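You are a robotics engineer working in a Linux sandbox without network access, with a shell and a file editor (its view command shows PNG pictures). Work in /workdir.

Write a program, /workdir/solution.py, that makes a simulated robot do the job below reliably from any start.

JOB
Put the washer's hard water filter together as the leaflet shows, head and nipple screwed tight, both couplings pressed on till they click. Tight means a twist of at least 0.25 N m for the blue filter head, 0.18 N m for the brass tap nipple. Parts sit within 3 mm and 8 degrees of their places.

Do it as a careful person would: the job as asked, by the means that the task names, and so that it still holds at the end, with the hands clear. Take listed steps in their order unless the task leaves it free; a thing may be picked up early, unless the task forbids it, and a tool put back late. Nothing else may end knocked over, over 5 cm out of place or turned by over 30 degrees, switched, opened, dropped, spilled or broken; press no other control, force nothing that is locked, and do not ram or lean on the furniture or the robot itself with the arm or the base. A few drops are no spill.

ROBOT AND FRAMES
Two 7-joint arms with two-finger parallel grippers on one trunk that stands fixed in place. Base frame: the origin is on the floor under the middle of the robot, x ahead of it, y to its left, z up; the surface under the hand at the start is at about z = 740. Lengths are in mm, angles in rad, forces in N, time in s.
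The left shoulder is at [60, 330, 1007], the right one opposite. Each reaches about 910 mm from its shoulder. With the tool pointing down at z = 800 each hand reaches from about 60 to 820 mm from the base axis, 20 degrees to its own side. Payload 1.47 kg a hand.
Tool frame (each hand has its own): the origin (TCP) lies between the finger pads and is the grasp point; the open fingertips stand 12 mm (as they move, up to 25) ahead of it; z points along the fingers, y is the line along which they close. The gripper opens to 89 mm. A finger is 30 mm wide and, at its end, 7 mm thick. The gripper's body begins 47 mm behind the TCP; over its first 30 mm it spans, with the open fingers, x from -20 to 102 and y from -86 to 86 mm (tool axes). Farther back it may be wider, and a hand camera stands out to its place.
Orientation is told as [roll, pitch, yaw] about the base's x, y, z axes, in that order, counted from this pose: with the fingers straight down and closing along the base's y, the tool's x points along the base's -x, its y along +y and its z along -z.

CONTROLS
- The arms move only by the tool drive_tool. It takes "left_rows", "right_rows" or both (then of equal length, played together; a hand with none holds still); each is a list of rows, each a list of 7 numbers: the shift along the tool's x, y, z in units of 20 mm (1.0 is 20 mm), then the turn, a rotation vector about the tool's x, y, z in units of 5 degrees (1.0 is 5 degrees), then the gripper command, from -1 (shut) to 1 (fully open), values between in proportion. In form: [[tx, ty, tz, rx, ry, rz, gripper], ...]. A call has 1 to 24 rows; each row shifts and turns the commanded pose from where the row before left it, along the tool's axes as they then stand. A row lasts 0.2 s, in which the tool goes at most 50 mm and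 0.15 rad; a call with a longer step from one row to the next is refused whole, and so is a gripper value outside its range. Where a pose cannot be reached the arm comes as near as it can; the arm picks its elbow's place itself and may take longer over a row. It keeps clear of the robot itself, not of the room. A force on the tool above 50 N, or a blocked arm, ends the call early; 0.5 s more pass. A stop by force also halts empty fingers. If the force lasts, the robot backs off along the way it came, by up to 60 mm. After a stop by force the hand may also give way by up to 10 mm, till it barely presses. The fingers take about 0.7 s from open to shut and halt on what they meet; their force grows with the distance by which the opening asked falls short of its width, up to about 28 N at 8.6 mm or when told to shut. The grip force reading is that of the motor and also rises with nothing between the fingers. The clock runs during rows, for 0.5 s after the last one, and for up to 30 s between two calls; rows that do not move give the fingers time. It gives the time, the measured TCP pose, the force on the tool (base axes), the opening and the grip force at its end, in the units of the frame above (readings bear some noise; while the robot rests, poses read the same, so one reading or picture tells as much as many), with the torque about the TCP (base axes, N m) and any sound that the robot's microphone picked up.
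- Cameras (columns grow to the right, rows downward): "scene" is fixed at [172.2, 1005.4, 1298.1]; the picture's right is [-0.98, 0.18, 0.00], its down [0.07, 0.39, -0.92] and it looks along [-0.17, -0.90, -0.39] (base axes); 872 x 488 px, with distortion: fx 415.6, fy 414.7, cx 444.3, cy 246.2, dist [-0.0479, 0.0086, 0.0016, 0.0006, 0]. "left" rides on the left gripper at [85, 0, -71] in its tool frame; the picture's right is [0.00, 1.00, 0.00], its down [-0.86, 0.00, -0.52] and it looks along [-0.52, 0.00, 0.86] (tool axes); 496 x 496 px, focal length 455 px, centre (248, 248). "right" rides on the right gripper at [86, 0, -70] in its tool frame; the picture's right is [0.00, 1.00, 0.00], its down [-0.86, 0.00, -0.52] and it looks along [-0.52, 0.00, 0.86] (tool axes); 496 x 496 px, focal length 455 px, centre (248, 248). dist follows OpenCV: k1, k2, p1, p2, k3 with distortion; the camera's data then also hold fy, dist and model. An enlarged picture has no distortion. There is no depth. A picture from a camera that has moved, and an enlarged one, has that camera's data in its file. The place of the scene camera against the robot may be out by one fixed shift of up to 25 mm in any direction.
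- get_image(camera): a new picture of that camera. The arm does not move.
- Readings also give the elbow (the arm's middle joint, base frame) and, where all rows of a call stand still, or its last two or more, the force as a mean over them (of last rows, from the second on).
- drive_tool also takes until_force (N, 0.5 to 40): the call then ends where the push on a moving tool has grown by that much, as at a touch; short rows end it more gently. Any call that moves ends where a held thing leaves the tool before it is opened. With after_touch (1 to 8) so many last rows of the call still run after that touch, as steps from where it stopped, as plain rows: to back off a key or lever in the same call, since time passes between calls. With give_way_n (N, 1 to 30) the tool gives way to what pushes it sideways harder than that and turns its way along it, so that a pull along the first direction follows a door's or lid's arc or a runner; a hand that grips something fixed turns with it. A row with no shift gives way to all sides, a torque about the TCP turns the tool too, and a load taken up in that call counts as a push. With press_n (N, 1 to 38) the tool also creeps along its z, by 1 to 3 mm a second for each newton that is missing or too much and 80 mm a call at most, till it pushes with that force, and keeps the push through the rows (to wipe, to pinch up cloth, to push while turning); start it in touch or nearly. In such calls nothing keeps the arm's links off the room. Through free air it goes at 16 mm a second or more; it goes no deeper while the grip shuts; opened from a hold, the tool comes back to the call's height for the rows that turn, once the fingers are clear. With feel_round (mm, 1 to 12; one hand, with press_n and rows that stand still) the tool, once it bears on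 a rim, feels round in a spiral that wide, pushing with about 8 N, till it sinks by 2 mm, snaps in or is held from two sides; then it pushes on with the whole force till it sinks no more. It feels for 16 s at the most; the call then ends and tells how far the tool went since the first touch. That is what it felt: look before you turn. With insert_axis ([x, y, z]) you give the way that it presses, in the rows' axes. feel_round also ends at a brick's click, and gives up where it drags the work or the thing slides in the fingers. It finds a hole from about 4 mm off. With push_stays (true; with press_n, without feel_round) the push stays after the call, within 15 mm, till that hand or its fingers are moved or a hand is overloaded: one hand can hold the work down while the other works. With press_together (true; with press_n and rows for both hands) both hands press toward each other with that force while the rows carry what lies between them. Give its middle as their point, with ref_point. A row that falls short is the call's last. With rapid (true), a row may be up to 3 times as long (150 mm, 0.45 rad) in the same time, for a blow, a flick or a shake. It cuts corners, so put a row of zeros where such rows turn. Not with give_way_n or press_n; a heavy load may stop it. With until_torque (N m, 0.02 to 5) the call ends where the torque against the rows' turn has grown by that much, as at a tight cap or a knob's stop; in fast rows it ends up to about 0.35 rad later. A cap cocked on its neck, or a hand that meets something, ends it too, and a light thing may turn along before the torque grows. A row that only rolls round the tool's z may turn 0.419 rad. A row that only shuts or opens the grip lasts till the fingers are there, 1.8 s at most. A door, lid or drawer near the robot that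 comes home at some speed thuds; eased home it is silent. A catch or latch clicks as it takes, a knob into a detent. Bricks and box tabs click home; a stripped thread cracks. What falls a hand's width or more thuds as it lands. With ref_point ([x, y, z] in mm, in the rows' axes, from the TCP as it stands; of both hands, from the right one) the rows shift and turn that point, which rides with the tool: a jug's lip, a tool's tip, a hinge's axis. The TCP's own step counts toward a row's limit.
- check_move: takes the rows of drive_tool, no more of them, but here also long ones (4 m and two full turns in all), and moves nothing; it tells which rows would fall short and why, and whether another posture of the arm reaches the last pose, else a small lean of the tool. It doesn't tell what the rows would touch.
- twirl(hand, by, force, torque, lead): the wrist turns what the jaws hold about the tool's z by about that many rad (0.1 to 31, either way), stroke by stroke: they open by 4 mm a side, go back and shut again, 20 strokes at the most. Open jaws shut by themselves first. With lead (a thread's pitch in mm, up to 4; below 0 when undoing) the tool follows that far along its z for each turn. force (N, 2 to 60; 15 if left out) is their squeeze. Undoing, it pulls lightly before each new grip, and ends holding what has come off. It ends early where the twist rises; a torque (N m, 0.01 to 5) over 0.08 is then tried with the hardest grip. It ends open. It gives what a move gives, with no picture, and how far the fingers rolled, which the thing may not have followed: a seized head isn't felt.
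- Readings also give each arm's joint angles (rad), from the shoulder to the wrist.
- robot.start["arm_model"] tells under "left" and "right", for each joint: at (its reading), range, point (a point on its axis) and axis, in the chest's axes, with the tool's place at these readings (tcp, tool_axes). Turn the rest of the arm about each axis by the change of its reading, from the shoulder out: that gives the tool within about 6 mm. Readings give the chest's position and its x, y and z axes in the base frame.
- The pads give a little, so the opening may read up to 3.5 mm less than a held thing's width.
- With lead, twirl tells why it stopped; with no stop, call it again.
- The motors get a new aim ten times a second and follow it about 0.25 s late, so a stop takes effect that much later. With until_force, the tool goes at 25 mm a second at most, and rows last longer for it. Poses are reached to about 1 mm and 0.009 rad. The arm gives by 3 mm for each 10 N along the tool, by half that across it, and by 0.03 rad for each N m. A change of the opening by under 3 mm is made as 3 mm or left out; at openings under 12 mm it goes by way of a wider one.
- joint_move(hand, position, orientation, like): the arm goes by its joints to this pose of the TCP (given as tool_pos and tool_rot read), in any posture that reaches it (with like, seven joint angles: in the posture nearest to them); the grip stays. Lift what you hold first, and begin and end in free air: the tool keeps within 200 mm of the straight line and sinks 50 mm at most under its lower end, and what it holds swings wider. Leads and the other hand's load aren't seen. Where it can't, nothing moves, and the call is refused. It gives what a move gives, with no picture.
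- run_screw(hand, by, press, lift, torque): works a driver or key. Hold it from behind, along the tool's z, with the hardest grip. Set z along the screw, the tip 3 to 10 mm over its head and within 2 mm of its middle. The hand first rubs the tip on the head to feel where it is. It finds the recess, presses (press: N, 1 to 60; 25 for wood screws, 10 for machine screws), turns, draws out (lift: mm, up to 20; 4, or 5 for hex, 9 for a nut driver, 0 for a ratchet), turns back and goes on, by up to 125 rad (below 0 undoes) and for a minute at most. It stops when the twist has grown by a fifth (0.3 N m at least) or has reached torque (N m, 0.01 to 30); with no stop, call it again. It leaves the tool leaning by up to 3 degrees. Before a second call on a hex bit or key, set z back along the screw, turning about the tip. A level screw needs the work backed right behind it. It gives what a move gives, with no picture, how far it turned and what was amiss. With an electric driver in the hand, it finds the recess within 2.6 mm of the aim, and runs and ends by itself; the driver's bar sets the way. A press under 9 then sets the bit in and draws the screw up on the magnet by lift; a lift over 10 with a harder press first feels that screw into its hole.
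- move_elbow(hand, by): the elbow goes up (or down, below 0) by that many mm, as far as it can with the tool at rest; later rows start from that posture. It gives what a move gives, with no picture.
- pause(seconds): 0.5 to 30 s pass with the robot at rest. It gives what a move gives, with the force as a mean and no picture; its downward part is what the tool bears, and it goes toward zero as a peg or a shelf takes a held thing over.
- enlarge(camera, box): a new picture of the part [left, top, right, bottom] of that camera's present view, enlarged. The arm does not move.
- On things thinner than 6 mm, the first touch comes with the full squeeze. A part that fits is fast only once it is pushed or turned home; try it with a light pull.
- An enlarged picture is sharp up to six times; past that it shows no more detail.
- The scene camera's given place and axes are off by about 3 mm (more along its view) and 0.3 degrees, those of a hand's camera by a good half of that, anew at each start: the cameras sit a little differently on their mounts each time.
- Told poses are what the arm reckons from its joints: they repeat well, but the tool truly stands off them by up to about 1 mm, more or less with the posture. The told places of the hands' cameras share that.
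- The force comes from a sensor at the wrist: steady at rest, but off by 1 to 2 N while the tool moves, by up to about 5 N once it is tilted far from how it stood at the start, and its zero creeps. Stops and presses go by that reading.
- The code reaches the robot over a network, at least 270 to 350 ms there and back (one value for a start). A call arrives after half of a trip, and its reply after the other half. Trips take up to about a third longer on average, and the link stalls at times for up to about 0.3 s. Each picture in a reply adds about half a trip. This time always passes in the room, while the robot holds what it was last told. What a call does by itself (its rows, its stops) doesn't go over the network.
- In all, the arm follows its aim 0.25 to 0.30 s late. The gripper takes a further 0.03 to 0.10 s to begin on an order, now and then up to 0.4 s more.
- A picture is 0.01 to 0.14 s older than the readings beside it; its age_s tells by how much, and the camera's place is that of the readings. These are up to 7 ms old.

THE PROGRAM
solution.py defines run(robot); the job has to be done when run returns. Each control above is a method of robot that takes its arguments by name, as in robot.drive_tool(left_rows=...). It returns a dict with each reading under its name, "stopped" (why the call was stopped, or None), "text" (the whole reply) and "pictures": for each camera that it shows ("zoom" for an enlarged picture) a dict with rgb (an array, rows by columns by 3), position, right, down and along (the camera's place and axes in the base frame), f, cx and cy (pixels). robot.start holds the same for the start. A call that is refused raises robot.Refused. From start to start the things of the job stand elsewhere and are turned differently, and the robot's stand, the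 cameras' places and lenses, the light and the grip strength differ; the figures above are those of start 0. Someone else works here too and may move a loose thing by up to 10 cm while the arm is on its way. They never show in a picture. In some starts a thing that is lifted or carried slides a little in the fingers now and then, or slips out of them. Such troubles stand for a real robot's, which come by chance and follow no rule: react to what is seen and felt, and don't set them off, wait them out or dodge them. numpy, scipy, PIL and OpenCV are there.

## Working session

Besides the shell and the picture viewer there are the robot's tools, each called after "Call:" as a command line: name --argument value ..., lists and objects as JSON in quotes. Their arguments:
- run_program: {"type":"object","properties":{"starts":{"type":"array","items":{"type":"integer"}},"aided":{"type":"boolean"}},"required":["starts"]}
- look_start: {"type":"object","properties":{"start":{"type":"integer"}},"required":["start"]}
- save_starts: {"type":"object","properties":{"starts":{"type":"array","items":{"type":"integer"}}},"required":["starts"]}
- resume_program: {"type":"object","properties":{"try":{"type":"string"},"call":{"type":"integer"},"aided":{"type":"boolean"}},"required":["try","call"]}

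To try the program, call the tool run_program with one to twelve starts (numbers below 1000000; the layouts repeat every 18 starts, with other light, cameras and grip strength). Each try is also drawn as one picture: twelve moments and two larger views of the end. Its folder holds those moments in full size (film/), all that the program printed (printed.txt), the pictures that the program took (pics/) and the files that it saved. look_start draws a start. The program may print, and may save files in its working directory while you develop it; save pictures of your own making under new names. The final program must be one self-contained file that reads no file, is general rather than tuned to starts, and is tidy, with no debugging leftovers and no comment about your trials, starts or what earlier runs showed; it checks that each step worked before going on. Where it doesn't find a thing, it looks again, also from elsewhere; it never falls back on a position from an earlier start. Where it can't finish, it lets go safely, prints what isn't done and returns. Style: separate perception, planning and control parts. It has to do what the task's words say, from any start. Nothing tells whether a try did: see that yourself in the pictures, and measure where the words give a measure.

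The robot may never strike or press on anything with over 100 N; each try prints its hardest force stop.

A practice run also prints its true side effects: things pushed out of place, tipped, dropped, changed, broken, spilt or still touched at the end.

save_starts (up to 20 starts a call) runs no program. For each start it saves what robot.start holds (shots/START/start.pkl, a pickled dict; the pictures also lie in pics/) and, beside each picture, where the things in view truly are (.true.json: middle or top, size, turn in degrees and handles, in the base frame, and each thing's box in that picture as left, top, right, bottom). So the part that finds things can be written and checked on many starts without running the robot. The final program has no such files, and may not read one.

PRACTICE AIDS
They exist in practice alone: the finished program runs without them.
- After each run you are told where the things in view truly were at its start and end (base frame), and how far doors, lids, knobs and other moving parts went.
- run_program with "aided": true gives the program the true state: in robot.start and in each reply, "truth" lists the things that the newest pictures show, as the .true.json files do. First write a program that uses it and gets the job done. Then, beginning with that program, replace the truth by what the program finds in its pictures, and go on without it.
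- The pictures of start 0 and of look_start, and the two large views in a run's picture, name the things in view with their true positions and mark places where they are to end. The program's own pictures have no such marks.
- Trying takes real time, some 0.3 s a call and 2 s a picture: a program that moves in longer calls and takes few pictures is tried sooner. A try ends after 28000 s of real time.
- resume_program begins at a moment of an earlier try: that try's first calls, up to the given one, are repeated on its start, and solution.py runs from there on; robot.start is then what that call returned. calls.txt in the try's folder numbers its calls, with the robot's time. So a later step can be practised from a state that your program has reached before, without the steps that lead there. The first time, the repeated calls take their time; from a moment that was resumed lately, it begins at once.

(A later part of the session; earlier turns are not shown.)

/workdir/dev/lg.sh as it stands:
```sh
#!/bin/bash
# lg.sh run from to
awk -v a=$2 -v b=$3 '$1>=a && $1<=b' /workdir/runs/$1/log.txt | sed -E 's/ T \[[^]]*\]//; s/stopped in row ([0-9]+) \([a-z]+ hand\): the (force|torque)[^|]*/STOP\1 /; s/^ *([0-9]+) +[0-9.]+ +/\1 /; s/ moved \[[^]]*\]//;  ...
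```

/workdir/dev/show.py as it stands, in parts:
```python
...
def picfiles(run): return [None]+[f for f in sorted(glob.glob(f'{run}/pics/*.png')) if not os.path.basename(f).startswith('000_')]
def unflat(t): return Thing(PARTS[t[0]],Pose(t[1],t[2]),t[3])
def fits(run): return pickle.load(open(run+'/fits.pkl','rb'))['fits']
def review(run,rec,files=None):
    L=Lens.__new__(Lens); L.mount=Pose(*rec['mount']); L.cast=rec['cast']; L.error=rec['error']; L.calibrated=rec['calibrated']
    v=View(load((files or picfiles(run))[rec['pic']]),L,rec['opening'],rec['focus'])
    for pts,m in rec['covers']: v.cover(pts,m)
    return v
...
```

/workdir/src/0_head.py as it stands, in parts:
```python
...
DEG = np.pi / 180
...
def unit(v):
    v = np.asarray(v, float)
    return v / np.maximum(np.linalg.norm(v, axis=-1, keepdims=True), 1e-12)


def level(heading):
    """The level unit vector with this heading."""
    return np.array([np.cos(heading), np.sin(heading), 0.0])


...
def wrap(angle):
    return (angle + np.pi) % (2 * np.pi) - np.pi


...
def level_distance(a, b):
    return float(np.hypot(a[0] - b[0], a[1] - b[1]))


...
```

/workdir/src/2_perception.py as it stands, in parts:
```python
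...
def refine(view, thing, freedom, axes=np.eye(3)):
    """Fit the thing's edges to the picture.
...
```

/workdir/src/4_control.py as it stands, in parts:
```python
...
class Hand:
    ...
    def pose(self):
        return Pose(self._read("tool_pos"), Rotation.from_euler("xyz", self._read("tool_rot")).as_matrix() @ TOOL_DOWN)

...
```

```bash
cd /workdir && grep -n "TAKE.*grey" runs/024_start38/log.txt | head -3; W=150 dev/lg.sh 024_start38 400 447 | grep -v "rod\|recheck.*bowl\|spigot"; for s in 33 34 35 37; do echo == $s; awk '/SEAT.*grey/{f=1} f' runs/024_start$s/log.txt | grep -E "in_hand|f12|f34|height" | sed -E 's/ T \[[^]]*\]//; s/ moved \[[^]]*\]//; s/  +/ /g' | cut -c1-130; done
```

```text
444: 362  814.2 TAKE left grey coupling cost 0.7
467: 378  849.7 TAKE left grey coupling cost 12.5
563: 469  981.5 TAKE left grey coupling cost 15.5
402 fit_in_hand p106 grey coupling m0.37 at [462.7 173.4 851.9] tilt 0.2 h75 err [ 1.7 2.4 -1.1] true tilt 16
403 L rows6 g11 f6 [463.3, 183.6, 821.1] h75 l28 F [-0.2, 0.2, -0.5] o 21.7 
404 L rows1 g11 [464.6, 183.2, 821.7] h75 l28 F [0.0, 0.2, -0.5] o 21.7 
405 L rows10 g11 f12 [465.1, 183.4, 818.3] h75 l28 F [-0.4, 0.8, 1.0] o 21.7 stopped in row 8 (
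406 L rows3 g11 [464.2, 183.9, 878.0] h75 l28 F [0.1, 0.3, -0.8] o 21.7 
409 fit_in_hand p109 grey coupling m0.37 at [462.8 172.2 851.9] tilt 0.3 h75 err [ 1.8 2.2 -1.1] true tilt 16
410 L rows6 g11 f6 [465.6, 184.7, 821.5] h75 l28 F [0.3, 0.6, -1.0] o 21.7 
411 L rows1 g11 [466.3, 184.3, 820.1] h75 l28 F [-0.2, 0.4, -0.9] o 21.7 
412 L rows10 g11 f12 [466.5, 184.4, 818.4] h75 l28 F [-0.1, 1.5, 1.1] o 21.7 stopped in row 7 (
413 L rows3 g11 [464.9, 184.8, 877.9] h75 l28 F [0.2, 0.3, -0.6] o 21.7 
416 fit_in_hand p112 grey coupling m0.38 at [463.5 173.3 852. ] tilt 0.6 h75 err [ 1.5 2.3 -1. ] true tilt 16
417 L rows6 g11 f6 [463.5, 185.2, 820.4] h75 l29 F [0.3, 0.4, -1.0] o 21.7 
418 L rows1 g11 [464.6, 184.8, 821.4] h75 l29 F [0.0, 0.6, -0.5] o 21.7 
419 L rows10 g11 f12 [464.8, 185.4, 818.3] h75 l29 F [0.0, 0.6, 0.2] o 21.7 stopped in row 9 (
420 L rows3 g11 [463.4, 185.1, 877.5] h75 l29 F [0.2, 0.3, -0.6] o 21.7 
423 fit_in_hand p115 grey coupling m0.39 at [461.4 173.4 851.5] tilt 0.4 h75 err [ 1.4 2.4 -1.5] true tilt 17
424 L rows6 g11 f6 [464.9, 185.7, 820.3] h75 l28 F [0.2, 0.5, -0.5] o 21.7 
425 L rows1 g11 [465.0, 185.8, 820.5] h75 l28 F [0.3, 0.3, -0.3] o 21.7 
426 L rows10 g11 f12 [466.1, 187.0, 818.0] h75 l28 F [0.3, 0.8, 0.4] o 21.7 stopped in row 7 (
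427 L rows3 g11 [465.3, 187.1, 877.8] h75 l28 F [0.1, 0.3, -1.1] o 21.7 
430 fit_in_hand p118 grey coupling m0.39 at [463. 174.9 852. ] tilt 0.1 h75 err [ 1. 1.9 -1. ] true tilt 16
431 L rows6 g11 f6 [465.4, 184.8, 820.5] h75 l29 F [0.1, 0.6, -0.9] o 21.7 
432 L rows1 g11 [465.2, 184.8, 820.5] h75 l29 F [0.2, 0.6, -0.9] o 21.7 
433 L rows10 g11 f12 [466.0, 185.1, 818.4] h75 l29 F [0.0, 0.7, 1.1] o 21.7 stopped in row 8 (
434 L rows3 g11 [465.8, 186.1, 877.5] h75 l29 F [0.3, 0.5, -0.7] o 21.7 
437 fit_in_hand p121 grey coupling m0.39 at [463. 173.8 851.6] tilt 0.1 h75 err [ 1. 1.8 -1.4] true tilt 16
438 L rows6 g11 f6 [465.1, 183.3, 821.6] h75 l29 F [0.1, 0.6, -0.9] o 21.7 
439 L rows1 g11 [465.2, 183.4, 821.9] h75 l29 F [0.0, 0.6, -0.7] o 21.7 
440 L rows10 g11 f12 [465.1, 183.1, 818.6] h75 l28 F [0.4, 0.9, -0.3] o 21.7 stopped in row 8 (
441 L rows3 g11 [465.2, 183.0, 876.9] h75 l28 F [0.1, 0.2, -1.0] o 21.7 
442 L joint [465.5, 185.9, 878.3] h75 l29 dq0.02 F [-0.2, 0.6, -1.1] o 21.7 
445 fit_in_hand p124 grey coupling m0.37 at [462.9 173.3 852.8] tilt 0.5 h75 err [ 0.9 1.3 -0.2] true tilt 16
446 L rows6 g11 f6 [466.5, 182.9, 821.0] h75 l28 F [0.1, 0.3, -0.7] o 21.7 
447 L rows1 g11 [468.1, 184.0, 821.0] h75 l28 F [0.2, 0.3, -0.9] o 21.7 
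== 33
 434 993.0 fit_in_hand p116 grey coupling m0.48 at [455.7 130.9 854.4] tilt 0.5 h75 err [ 0.7 -1.1 0.4] true tilt 0
 437 1002.0 R rows10 g11 f12 [455.3, 137.9, 808.8] h75 l11 F [0.0, 1.1, 4.1] o 22.5 
 438 1007.2 R rows22 g11 f34 [456.3, 138.8, 797.3] h75 l11 F [-5.7, -6.4, 25.3] o 22.5 heard: snap
 445 1015.4 fit_height p118 grey coupling m0.53 at [452.9 132. 777.6] tilt 0.5 h78 err [-2.1 -0. 2.6] true tilt 0
== 34
 415 982.5 fit_in_hand p106 grey coupling m0.49 at [348.6 229.3 851.7] tilt 0.4 h16 err [-2.4 0.3 -0.3] true tilt 1
 418 991.6 L rows10 g11 f12 [354.1, 236.2, 810.4] h61 l18 F [-0.2, -0.6, 3.6] o 22.3 
 419 996.7 L rows21 g11 f34 [355.5, 237.2, 795.1] h61 l19 F [-8.4, 0.3, 30.6] o 22.3 heard: snap
 426 1004.5 fit_height p108 grey coupling m0.26 at [345.8 233.6 770.6] tilt 0.3 h80 err [-6.2 2.6 -4.4] true tilt 0
== 35
 408 959.9 fit_in_hand p112 grey coupling m0.49 at [460.5 15.1 853.8] tilt 0.4 h43 err [-0.5 0.1 0.8] true tilt 1
 411 968.8 R rows10 g11 f12 [462.4, 18.6, 807.3] h72 l12 F [-1.5, -0.4, 5.3] o 22.5 
 412 973.9 R rows21 g11 f34 [464.9, 21.9, 794.1] h73 l12 F [-6.1, -4.1, 27.2] o 22.8 heard: snap
 419 982.7 fit_height p114 grey coupling m0.53 at [459.5 18.2 778.5] tilt 0.2 h77 err [-3.5 2.2 3.5] true tilt 0
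 425 999.1 R rows15 g11 f34 [460.8, 23.3, 800.3] h77 l12 F [0.0, 0.9, 0.6] o 22.5 stopped in row 15 
 432 1007.1 fit_height p116 grey coupling m0.56 at [457.4 18.3 777.5] tilt 0.2 h77 err [-1.6 1.3 2.5] true tilt 0
== 37
 425 1004.2 fit_in_hand p107 grey coupling m0.48 at [454.6 16.2 853. ] tilt 0.1 h75 err [-1.4 0.2 -0. ] true tilt 1
 428 1013.5 R rows10 g11 f12 [457.0, 22.1, 807.6] h75 l12 F [0.8, -0.6, 3.8] o 22.3 
 429 1018.9 R rows21 g11 f34 [457.8, 23.6, 799.5] h75 l12 F [-0.1, -1.4, 1.9] o 22.8 stopped in row 21 
 436 1027.3 fit_height p109 grey coupling m0.62 at [454. 17.6 782.8] tilt 0.5 h76 err [-2. 0.6 0.8] true tilt 2
 442 1044.1 R rows19 g11 f34 [456.2, 23.6, 798.3] h76 l12 F [-6.3, -7.1, 27.8] o 22.3 heard: snap
 449 1053.3 fit_height p111 grey coupling m0.56 at [452.2 18.3 777.5] tilt 0.5 h78 err [-2.8 1.3 2.5] true tilt 1
```

```bash
cd /workdir && W=150 dev/lg.sh 024_start38 378 402 | grep -v "rod\|recheck.*bowl\|spigot"; python3 dev/show.py 024_start38 100 103 106 024_start31 121 123 024_start35 114 024_start34 108 024_start37 109 -c 4 -s 330
```

```text
378 L rows7 g44 [429.2, -99.8, 809.5] h30 l58 F [0.3, -0.2, -0.8] o 44.4 
378 TAKE left grey coupling cost 12.5
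379 L rows1 g40 [429.3, -100.1, 809.6] h30 l58 F [0.5, 0.0, -0.6] o 40.2 
380 L joint [428.8, -100.6, 925.7] h30 l58 dq0.03 F [0.9, 0.0, -0.4] o 40.2 
381 L joint [516.2, -62.5, 857.8] h-0 l12 dq0.01 F [0.4, -0.2, -0.2] o 40.2 
382 recheck p97 grey coupling m0.59 at [495.1 -64.4 763. ] tilt 0.0 h0 err [ 1.1 -0.4 0. ] true tilt 0
383 L rows1 g40 [512.6, -64.7, 844.2] h-0 l12 F [0.6, 0.6, -0.5] o 40.2 
384 L rows10 g40 f5 [499.9, -64.7, 784.6] h-0 l12 F [0.4, 0.5, -0.8] o 40.2 
385 L rows1 g11 [500.4, -64.5, 784.8] h-0 l12 F [0.3, 0.5, -0.6] o 22.4 
386 L rows3 g11 [500.2, -64.3, 812.2] h-0 l12 F [0.7, 0.6, -1.1] o 22.4 
386 SEAT left grey coupling
387 L joint [463.3, 180.1, 1050.3] h75 l12 dq0.05 F [0.0, 0.5, -0.8] o 22.0 
388 L joint [462.8, 179.3, 875.3] h75 l12 dq0.03 F [0.3, 0.6, -0.5] o 21.7 
391 fit_in_hand p100 grey coupling m0.51 at [463.3 175.3 847. ] tilt 16.1 h75 err [ 2.3 2.3 -0. ] true tilt 0
392 L joint [464.4, 185.2, 878.8] h75 l28 dq0.09 F [0.5, 0.6, -0.3] o 21.7 
395 fit_in_hand p103 grey coupling m0.36 at [462.7 173.6 852.6] tilt 0.0 h75 err [ 1.7 1.6 -1.4] true tilt 16
396 L rows6 g11 f6 [463.6, 184.3, 821.6] h75 l28 F [0.6, 0.5, -0.8] o 21.7 
397 L rows1 g11 [464.7, 184.2, 820.5] h75 l28 F [0.5, 0.3, -0.7] o 21.7 
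398 L rows10 g11 f12 [465.5, 185.0, 818.6] h75 l28 F [-0.3, 1.1, 1.3] o 21.7 stopped in row 8 (
399 L rows3 g11 [464.9, 185.1, 878.4] h75 l28 F [0.5, 0.1, -1.0] o 21.7 
402 fit_in_hand p106 grey coupling m0.37 at [462.7 173.4 851.9] tilt 0.2 h75 err [ 1.7 2.4 -1.1] true tilt 16
```

View /tmp/a.png

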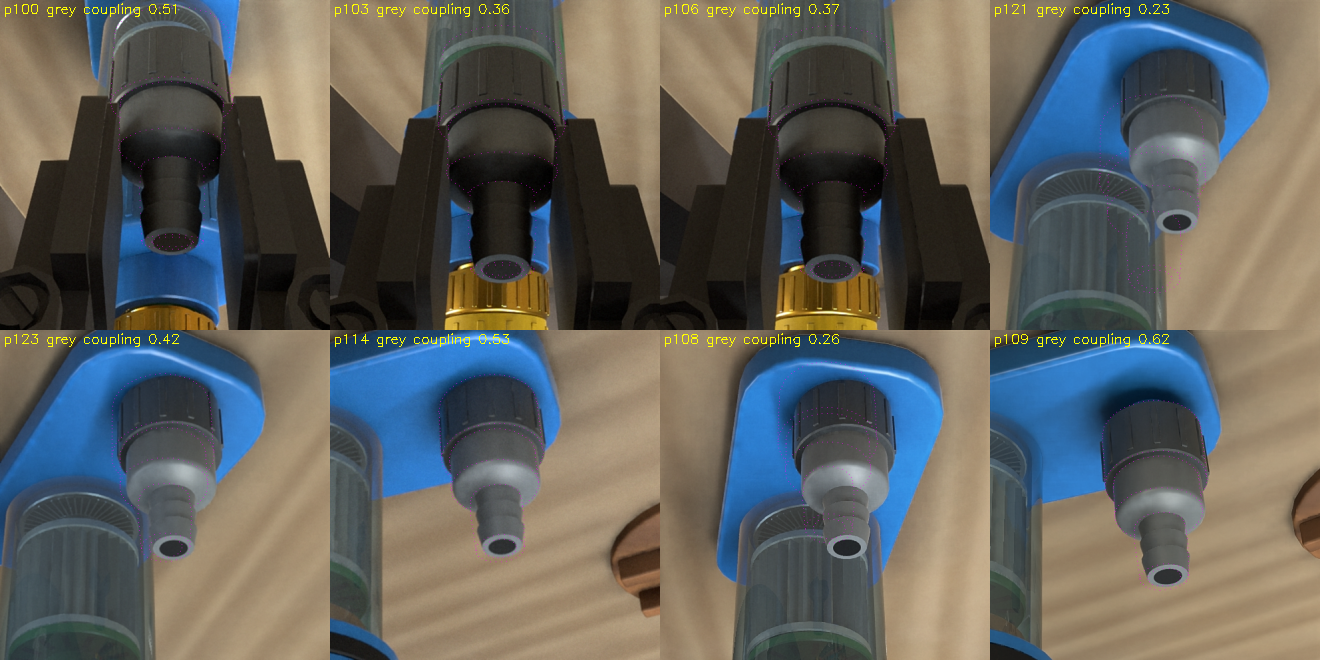

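```bash
cd /workdir && for k in "sealing" "filter head" "tap nipple" "yellow"; do echo "$k: $(grep -h "fit_height.*$k" runs/024_*/log.txt | grep -o " m0\.[0-9]*" | tr -d '\n')"; done; for k in rod "filter head" "tap nipple"; do echo "$k: $(grep -h "fit_landmark.*$k" runs/024_*/log.txt | grep -o " m0\.[0-9]*" | sort | head -12| tr -d '\n')"; done;  for k in steel white green orange; do echo "$k: $(grep -h "paint p.* $k" runs/024_*/log.txt | awk '{print $NF}' | tr '\n' ' ')"; done; W=150 dev/lg.sh 024_start33 108 128 | grep -v "rows\|joint";  W=150 dev/lg.sh 024_start37 308 313; grep -B1 "Replan" runs/024_*/log.txt | grep recheck | cut -c10-190; W=170 dev/lg.sh 024_start33 335 335
```

```text
sealing:  m0.41 m0.50 m0.41 m0.28 m0.48 m0.48 m0.45 m0.33 m0.48 m0.38 m0.45 m0.40 m0.42 m0.45 m0.50 m0.43 m0.30 m0.32 m0.50
filter head:  m0.73 m0.74 m0.73 m0.70 m0.69 m0.74 m0.72 m0.76 m0.71 m0.75 m0.75 m0.74 m0.74 m0.73 m0.75 m0.72
tap nipple:  m0.77 m0.66 m0.75 m0.67 m0.74 m0.67 m0.76 m0.65 m0.73 m0.66 m0.72 m0.69 m0.65 m0.75 m0.67
yellow:  m0.65 m0.60 m0.75 m0.62 m0.78 m0.69 m0.55
rod:  m0.05 m0.34 m0.35 m0.52 m0.57 m0.58 m0.60 m0.60 m0.61 m0.62 m0.63 m0.63
filter head:  m0.44 m0.54 m0.70 m0.72 m0.73 m0.75 m0.75 m0.76 m0.77 m0.77 m0.77 m0.77
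tap nipple:  m0.38 m0.38 m0.49 m0.49 m0.65 m0.68 m0.69 m0.69 m0.71 m0.71 m0.71 m0.78
steel: 0.20 0.50 0.32 0.56 0.10 0.72 0.70 0.71 
white: 0.65 0.37 0.63 0.48 0.66 0.69 0.41 0.50 
green: 0.59 0.64 0.62 0.51 0.64 0.60 0.63 0.61 
orange: 0.75 0.74 0.74 0.74 0.75 0.75 0.76 0.76 
108 fit_in_hand p44 green divider m0.51 at [436.5 75.3 907.7] tilt 0.2 h0 err [-3.5 -1.7 -3.3] true tilt 0
117 fit_landmark p45 rod m0.35 at [436.8 75. 840.3] tilt 0.0 h75 err [-2. -3.7 0. ] true tilt 0 yaw 75.0
118 recheck p46 filter bowl m0.68 at [437.7 77.2 791. ] tilt 0.0 h75 err [-1.2 -1.5 0. ] true tilt 0 yaw 75.0
119 fit_landmark p47 rod m0.34 at [436.8 74.6 840.3] tilt 0.0 h75 err [-2. -4.1 0. ] true tilt 0 yaw 75.0
119 PEER green divider (True, True) ([441.0, 76.0, 847.0], 3)
119 TAMP green divider
127 fit_landmark p48 rod m0.73 at [438.4 77.5 840.3] tilt 0.0 h75 err [-1.4 -1.2 0. ] true tilt 0 yaw 75.0
128 paint p49 green 0.62
128 PEER green divider (True, False) ([439.0, 79.0, 806.0], 0)
128 FIT orange cartridge
128 STATION_BOWL
128 TAKE right orange cartridge cost 0.2
308 R rows1 g40 [279.9, -364.9, 1080.1] h80 l0 F [0.3, 0.0, 0.8] o 40.0 
309 R joint [443.0, -25.9, 970.5] h60 l0 dq0.10 F [0.6, -0.1, 0.7] o 40.0 
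310 fit_landmark p83 tap nipple m0.38 at [442.4 -30.8 877.3] tilt 0.0 h76 err [3.4 8.2 0.3] true tilt 0
311 recheck p84 filter bowl m0.37 at [441.8 -26.7 791. ] tilt 0.0 h75 err [ 2. 12.6 0. ] true tilt 0 yaw 75.0
312 fit_landmark p85 tap nipple m0.38 at [443.2 -31.3 877.3] tilt 0.0 h75 err [4.2 7.7 0.3] true tilt 0
312 TROUBLE Hidden the tap nipple does not show clearly
312 MAKE_SAFE
313 L rows1 g68 [457.2, 29.2, 768.6] h76 l37 F [0.0, 0.7, -0.2] o 68.0 
start31/log.txt- 340  837.8   recheck p95 yellow coupling m0.71 at [ 511.5 -163.6  751.9] tilt 101.8 h-53 moved [-8.5 -3.6  0.1] err [-0.5  0.4 -0.1] true tilt 102
start37/log.txt- 142  281.9   recheck p49 sealing ring m0.72 at [553.2  55.  755.5] tilt 0.0 h0 moved [-4.  1. 13.] err [-0.8  1.   0.5] true tilt 0
start37/log.txt- 364  877.3   recheck p94 yellow coupling m0.82 at [ 469.  -306.4  751.9] tilt 102.7 h107 moved [-11.   -6.4   0.2] err [ 0.   0.6 -0.1] true tilt 102
start38/log.txt- 542 1130.8   recheck p148 grey coupling m0.73 at [504.3 -90.1 752.1] tilt 102.9 h-162 moved [  4.3 -10.1   0.4] err [ 0.3 -0.1  0.1] true tilt 102
335 recheck p91 yellow coupling m0.35 at [ 538.3 -230.3 763. ] tilt 0.0 h0 err [ 0.3 -1.3 -0. ] true tilt 0
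335 TROUBLE Trouble the yellow coupling is not where it was
335 MAKE_SAFE
```

```bash
cd /workdir && grep -H "paint p.* steel" runs/024_*/log.txt | cut -c10-70 | head -5; W=150 dev/lg.sh 024_start37 299 308;  W=150 dev/lg.sh 024_start33 104 113;
```

```text
start31/log.txt:  76  152.5   paint p34 steel 0.20
start32/log.txt:  69  148.9   paint p31 steel 0.50
start33/log.txt:  77  156.8   paint p36 steel 0.32
start34/log.txt: 102  203.3   paint p43 steel 0.56
start35/log.txt:  78  160.7   paint p35 steel 0.10
299 recheck p80 filter bowl m0.68 at [438.7 -38.3 791. ] tilt 0.0 h77 err [-0.7 0.9 0. ] true tilt 0 yaw 74.0
300 fit_height p81 tap nipple m0.72 at [438.7 -38.5 877.3] tilt 0.2 h77 err [-0.3 0.5 0.3] true tilt 0
300 STATION_BOWL
300 SCREW tap nipple
300 STEADY_BOWL
301 L rows1 g78 [279.9, 365.1, 1080.8] h-80 l0 F [0.0, 0.6, 0.0] o 77.5 
302 R joint [279.2, -365.0, 1080.1] h80 l0 dq0.03 F [0.6, -0.1, 0.3] o 88.8 
303 L joint [461.5, 59.9, 827.9] h77 l37 dq0.01 F [-0.1, 0.3, 0.0] o 77.5 
304 recheck p82 filter bowl m0.60 at [443.5 -25.1 791. ] tilt 0.0 h76 err [ 4. 14.1 0. ] true tilt 0 yaw 74.0
305 L rows1 g78 [465.2, 63.8, 816.1] h76 l37 F [0.2, 0.4, 0.1] o 77.5 
306 L rows10 g78 f5 [457.2, 29.0, 768.5] h76 l37 F [-0.2, 0.6, -0.3] o 77.5 
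307 L rows1 g47 [457.2, 29.2, 768.6] h76 l37 F [0.1, 0.7, 0.0] o 55.9 
308 R rows1 g40 [279.9, -364.9, 1080.1] h80 l0 F [0.3, 0.0, 0.8] o 40.0 
104 L rows1 g7 [405.7, -211.6, 771.1] h0 l0 F [-0.1, -0.6, -0.4] o 17.7 
105 L rows3 g7 [405.3, -211.2, 798.2] h0 l0 F [-0.1, -0.8, -1.0] o 17.7 
105 SEAT left green divider
106 L joint [439.0, 77.4, 935.6] h0 l0 dq0.09 F [-0.1, -0.6, -0.4] o 17.7 
107 fit_landmark p43 rod m0.57 at [438.1 77.4 840.3] tilt 0.0 h75 err [-0.7 -1.3 0. ] true tilt 0 yaw 75.0
108 fit_in_hand p44 green divider m0.51 at [436.5 75.3 907.7] tilt 0.2 h0 err [-3.5 -1.7 -3.3] true tilt 0
109 L rows6 g7 f6 [438.7, 77.5, 880.9] h-0 l0 F [-0.3, -0.6, -0.5] o 17.7 
110 L rows1 g7 [439.4, 76.4, 881.3] h-0 l0 F [-0.1, -0.4, -0.7] o 17.7 
111 L rows10 g7 f12 [439.4, 76.1, 872.8] h0 l0 F [-0.6, -0.7, 4.0] o 17.7 
112 L rows1 g7 [439.6, 75.9, 873.6] h0 l0 F [-0.2, -0.4, -0.6] o 17.7 
113 L rows1 g30 [439.7, 75.9, 873.8] h0 l0 F [-0.2, -0.4, -0.5] o 29.7 
```

```bash
cd /workdir && python3 dev/show.py 024_start31 34 024_start35 35 024_start33 43 44 91 024_start37 82 83 84 -c 4 -s 350
```

```text
(no output)
```

View /tmp/a.png

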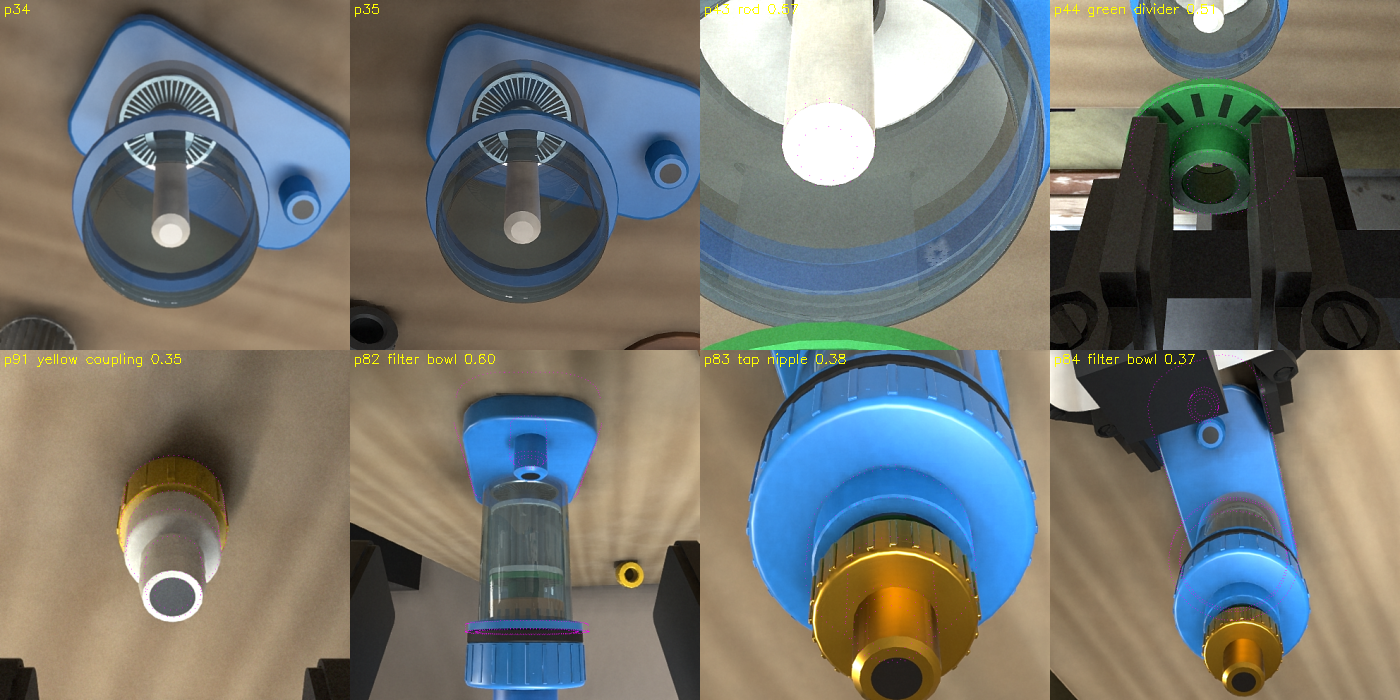

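```bash
cd /workdir && cat > /tmp/e2.py <<'E'
exec(open('/workdir/dev/show.py').read().split("if __name__")[0])
np.set_printoptions(precision=1)
for run in sorted(glob.glob('/workdir/runs/024_*')):
    F=picfiles(run)
    for r in fits(run):
        if r['fn']=='recheck' and r['thing'][0]=='filter bowl' and r['truth']:
            t=unflat(r['thing']); o=unflat(r['out']); tr=r['truth']; c=np.array(tr['centre'])-20*level(tr['yaw']*DEG)
            e=lambda x:(level_distance(x.pose.p,c),wrap(x.heading-tr['yaw']*DEG)/DEG)
            if max(e(o)[0],e(t)[0])<2.5 and max(abs(e(o)[1]),abs(e(t)[1]))<2.5: continue
            v=review(run,r,F); k=refine(v,t,np.array([1.,1,0,0,0,.02]))
            print(run[-2:],r['pic'],f"slope {np.arcsin(-unit(t.pose.p-v.eye)[2])/DEG:.0f} prior {e(t)[0]:.1f}/{e(t)[1]:.0f}  kept {e(k)[0]:.1f}/{e(k)[1]:.0f} m{k.match:.2f}  free {e(o)[0]:.1f}/{e(o)[1]:.0f} m{o.match:.2f}")
E
python3 /tmp/e2.py
```

```text
31 120 slope 39 prior 0.5/0  kept 0.4/0 m0.46  free 0.4/6 m0.49
31 122 slope 39 prior 2.7/2  kept 1.4/1 m0.47  free 0.5/2 m0.53
32 57 slope 46 prior 10.6/2  kept 10.3/3 m0.24  free 1.1/2 m0.69
32 62 slope 47 prior 0.8/2  kept 0.8/3 m0.72  free 0.8/3 m0.73
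32 64 slope 24 prior 0.8/3  kept 0.9/1 m0.82  free 0.9/1 m0.82
33 27 slope 74 prior 1.8/-0  kept 2.1/1 m0.32  free 3.6/-0 m0.73
33 65 slope 24 prior 1.8/0  kept 3.3/-0 m0.76  free 3.2/-0 m0.76
33 117 slope 41 prior 1.1/0  kept 2.3/1 m0.57  free 2.4/3 m0.59
34 21 slope 71 prior 1.3/1  kept 1.8/1 m0.69  free 2.6/-0 m0.74
34 22 slope 74 prior 2.3/0  kept 2.9/0 m0.76  free 2.9/0 m0.76
34 25 slope 69 prior 52.6/3  kept 52.4/3 m0.07  free 42.6/-5 m0.14
34 28 slope 71 prior 0.3/2  kept 2.5/0 m0.72  free 2.6/0 m0.73
34 29 slope 74 prior 0.9/1  kept 2.0/1 m0.66  free 3.1/1 m0.76
34 71 slope 23 prior 1.6/-0  kept 0.9/0 m0.69  free 7.7/-1 m0.60
34 73 slope 47 prior 9.5/-1  kept 8.9/-0 m0.45  free 2.0/-0 m0.68
34 87 slope 23 prior 0.6/0  kept 0.9/1 m0.72  free 7.0/-0 m0.64
34 89 slope 49 prior 3.3/-1  kept 2.6/-0 m0.50  free 1.6/0 m0.69
34 107 slope 39 prior 3.1/-0  kept 2.2/-0 m0.43  free 2.5/4 m0.49
35 113 slope 42 prior 3.4/-1  kept 3.5/-0 m0.47  free 1.4/4 m0.57
36 20 slope 74 prior 2.3/0  kept 2.6/-0 m0.70  free 2.7/-0 m0.70
37 18 slope 70 prior 2.6/-0  kept 2.8/0 m0.49  free 1.9/-0 m0.69
37 19 slope 74 prior 2.3/0  kept 1.7/-0 m0.53  free 3.3/-0 m0.71
37 57 slope 47 prior 2.5/-0  kept 1.6/-0 m0.67  free 1.5/-0 m0.68
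37 66 slope 24 prior 1.3/2  kept 1.1/0 m0.68  free 8.3/1 m0.61
37 68 slope 47 prior 3.6/1  kept 1.6/1 m0.71  free 1.5/2 m0.70
37 80 slope 48 prior 1.4/3  kept 1.2/3 m0.68  free 1.2/3 m0.68
37 82 slope 24 prior 1.2/3  kept 0.4/2 m0.63  free 14.7/2 m0.60
37 84 slope 74 prior 14.7/1  kept 14.8/0 m0.36  free 12.8/-0 m0.37
37 86 slope 48 prior 12.8/-0  kept 12.0/-0 m0.36  free 4.6/-4 m0.64
37 88 slope 24 prior 4.6/-4  kept 4.4/-4 m0.59  free 12.2/-1 m0.59
37 90 slope 49 prior 5.2/0  kept 5.0/-0 m0.48  free 1.1/1 m0.69
37 110 slope 41 prior 0.6/1  kept 0.6/2 m0.54  free 0.6/3 m0.55
38 55 slope 46 prior 2.5/0  kept 1.9/0 m0.69  free 1.7/-0 m0.69
```

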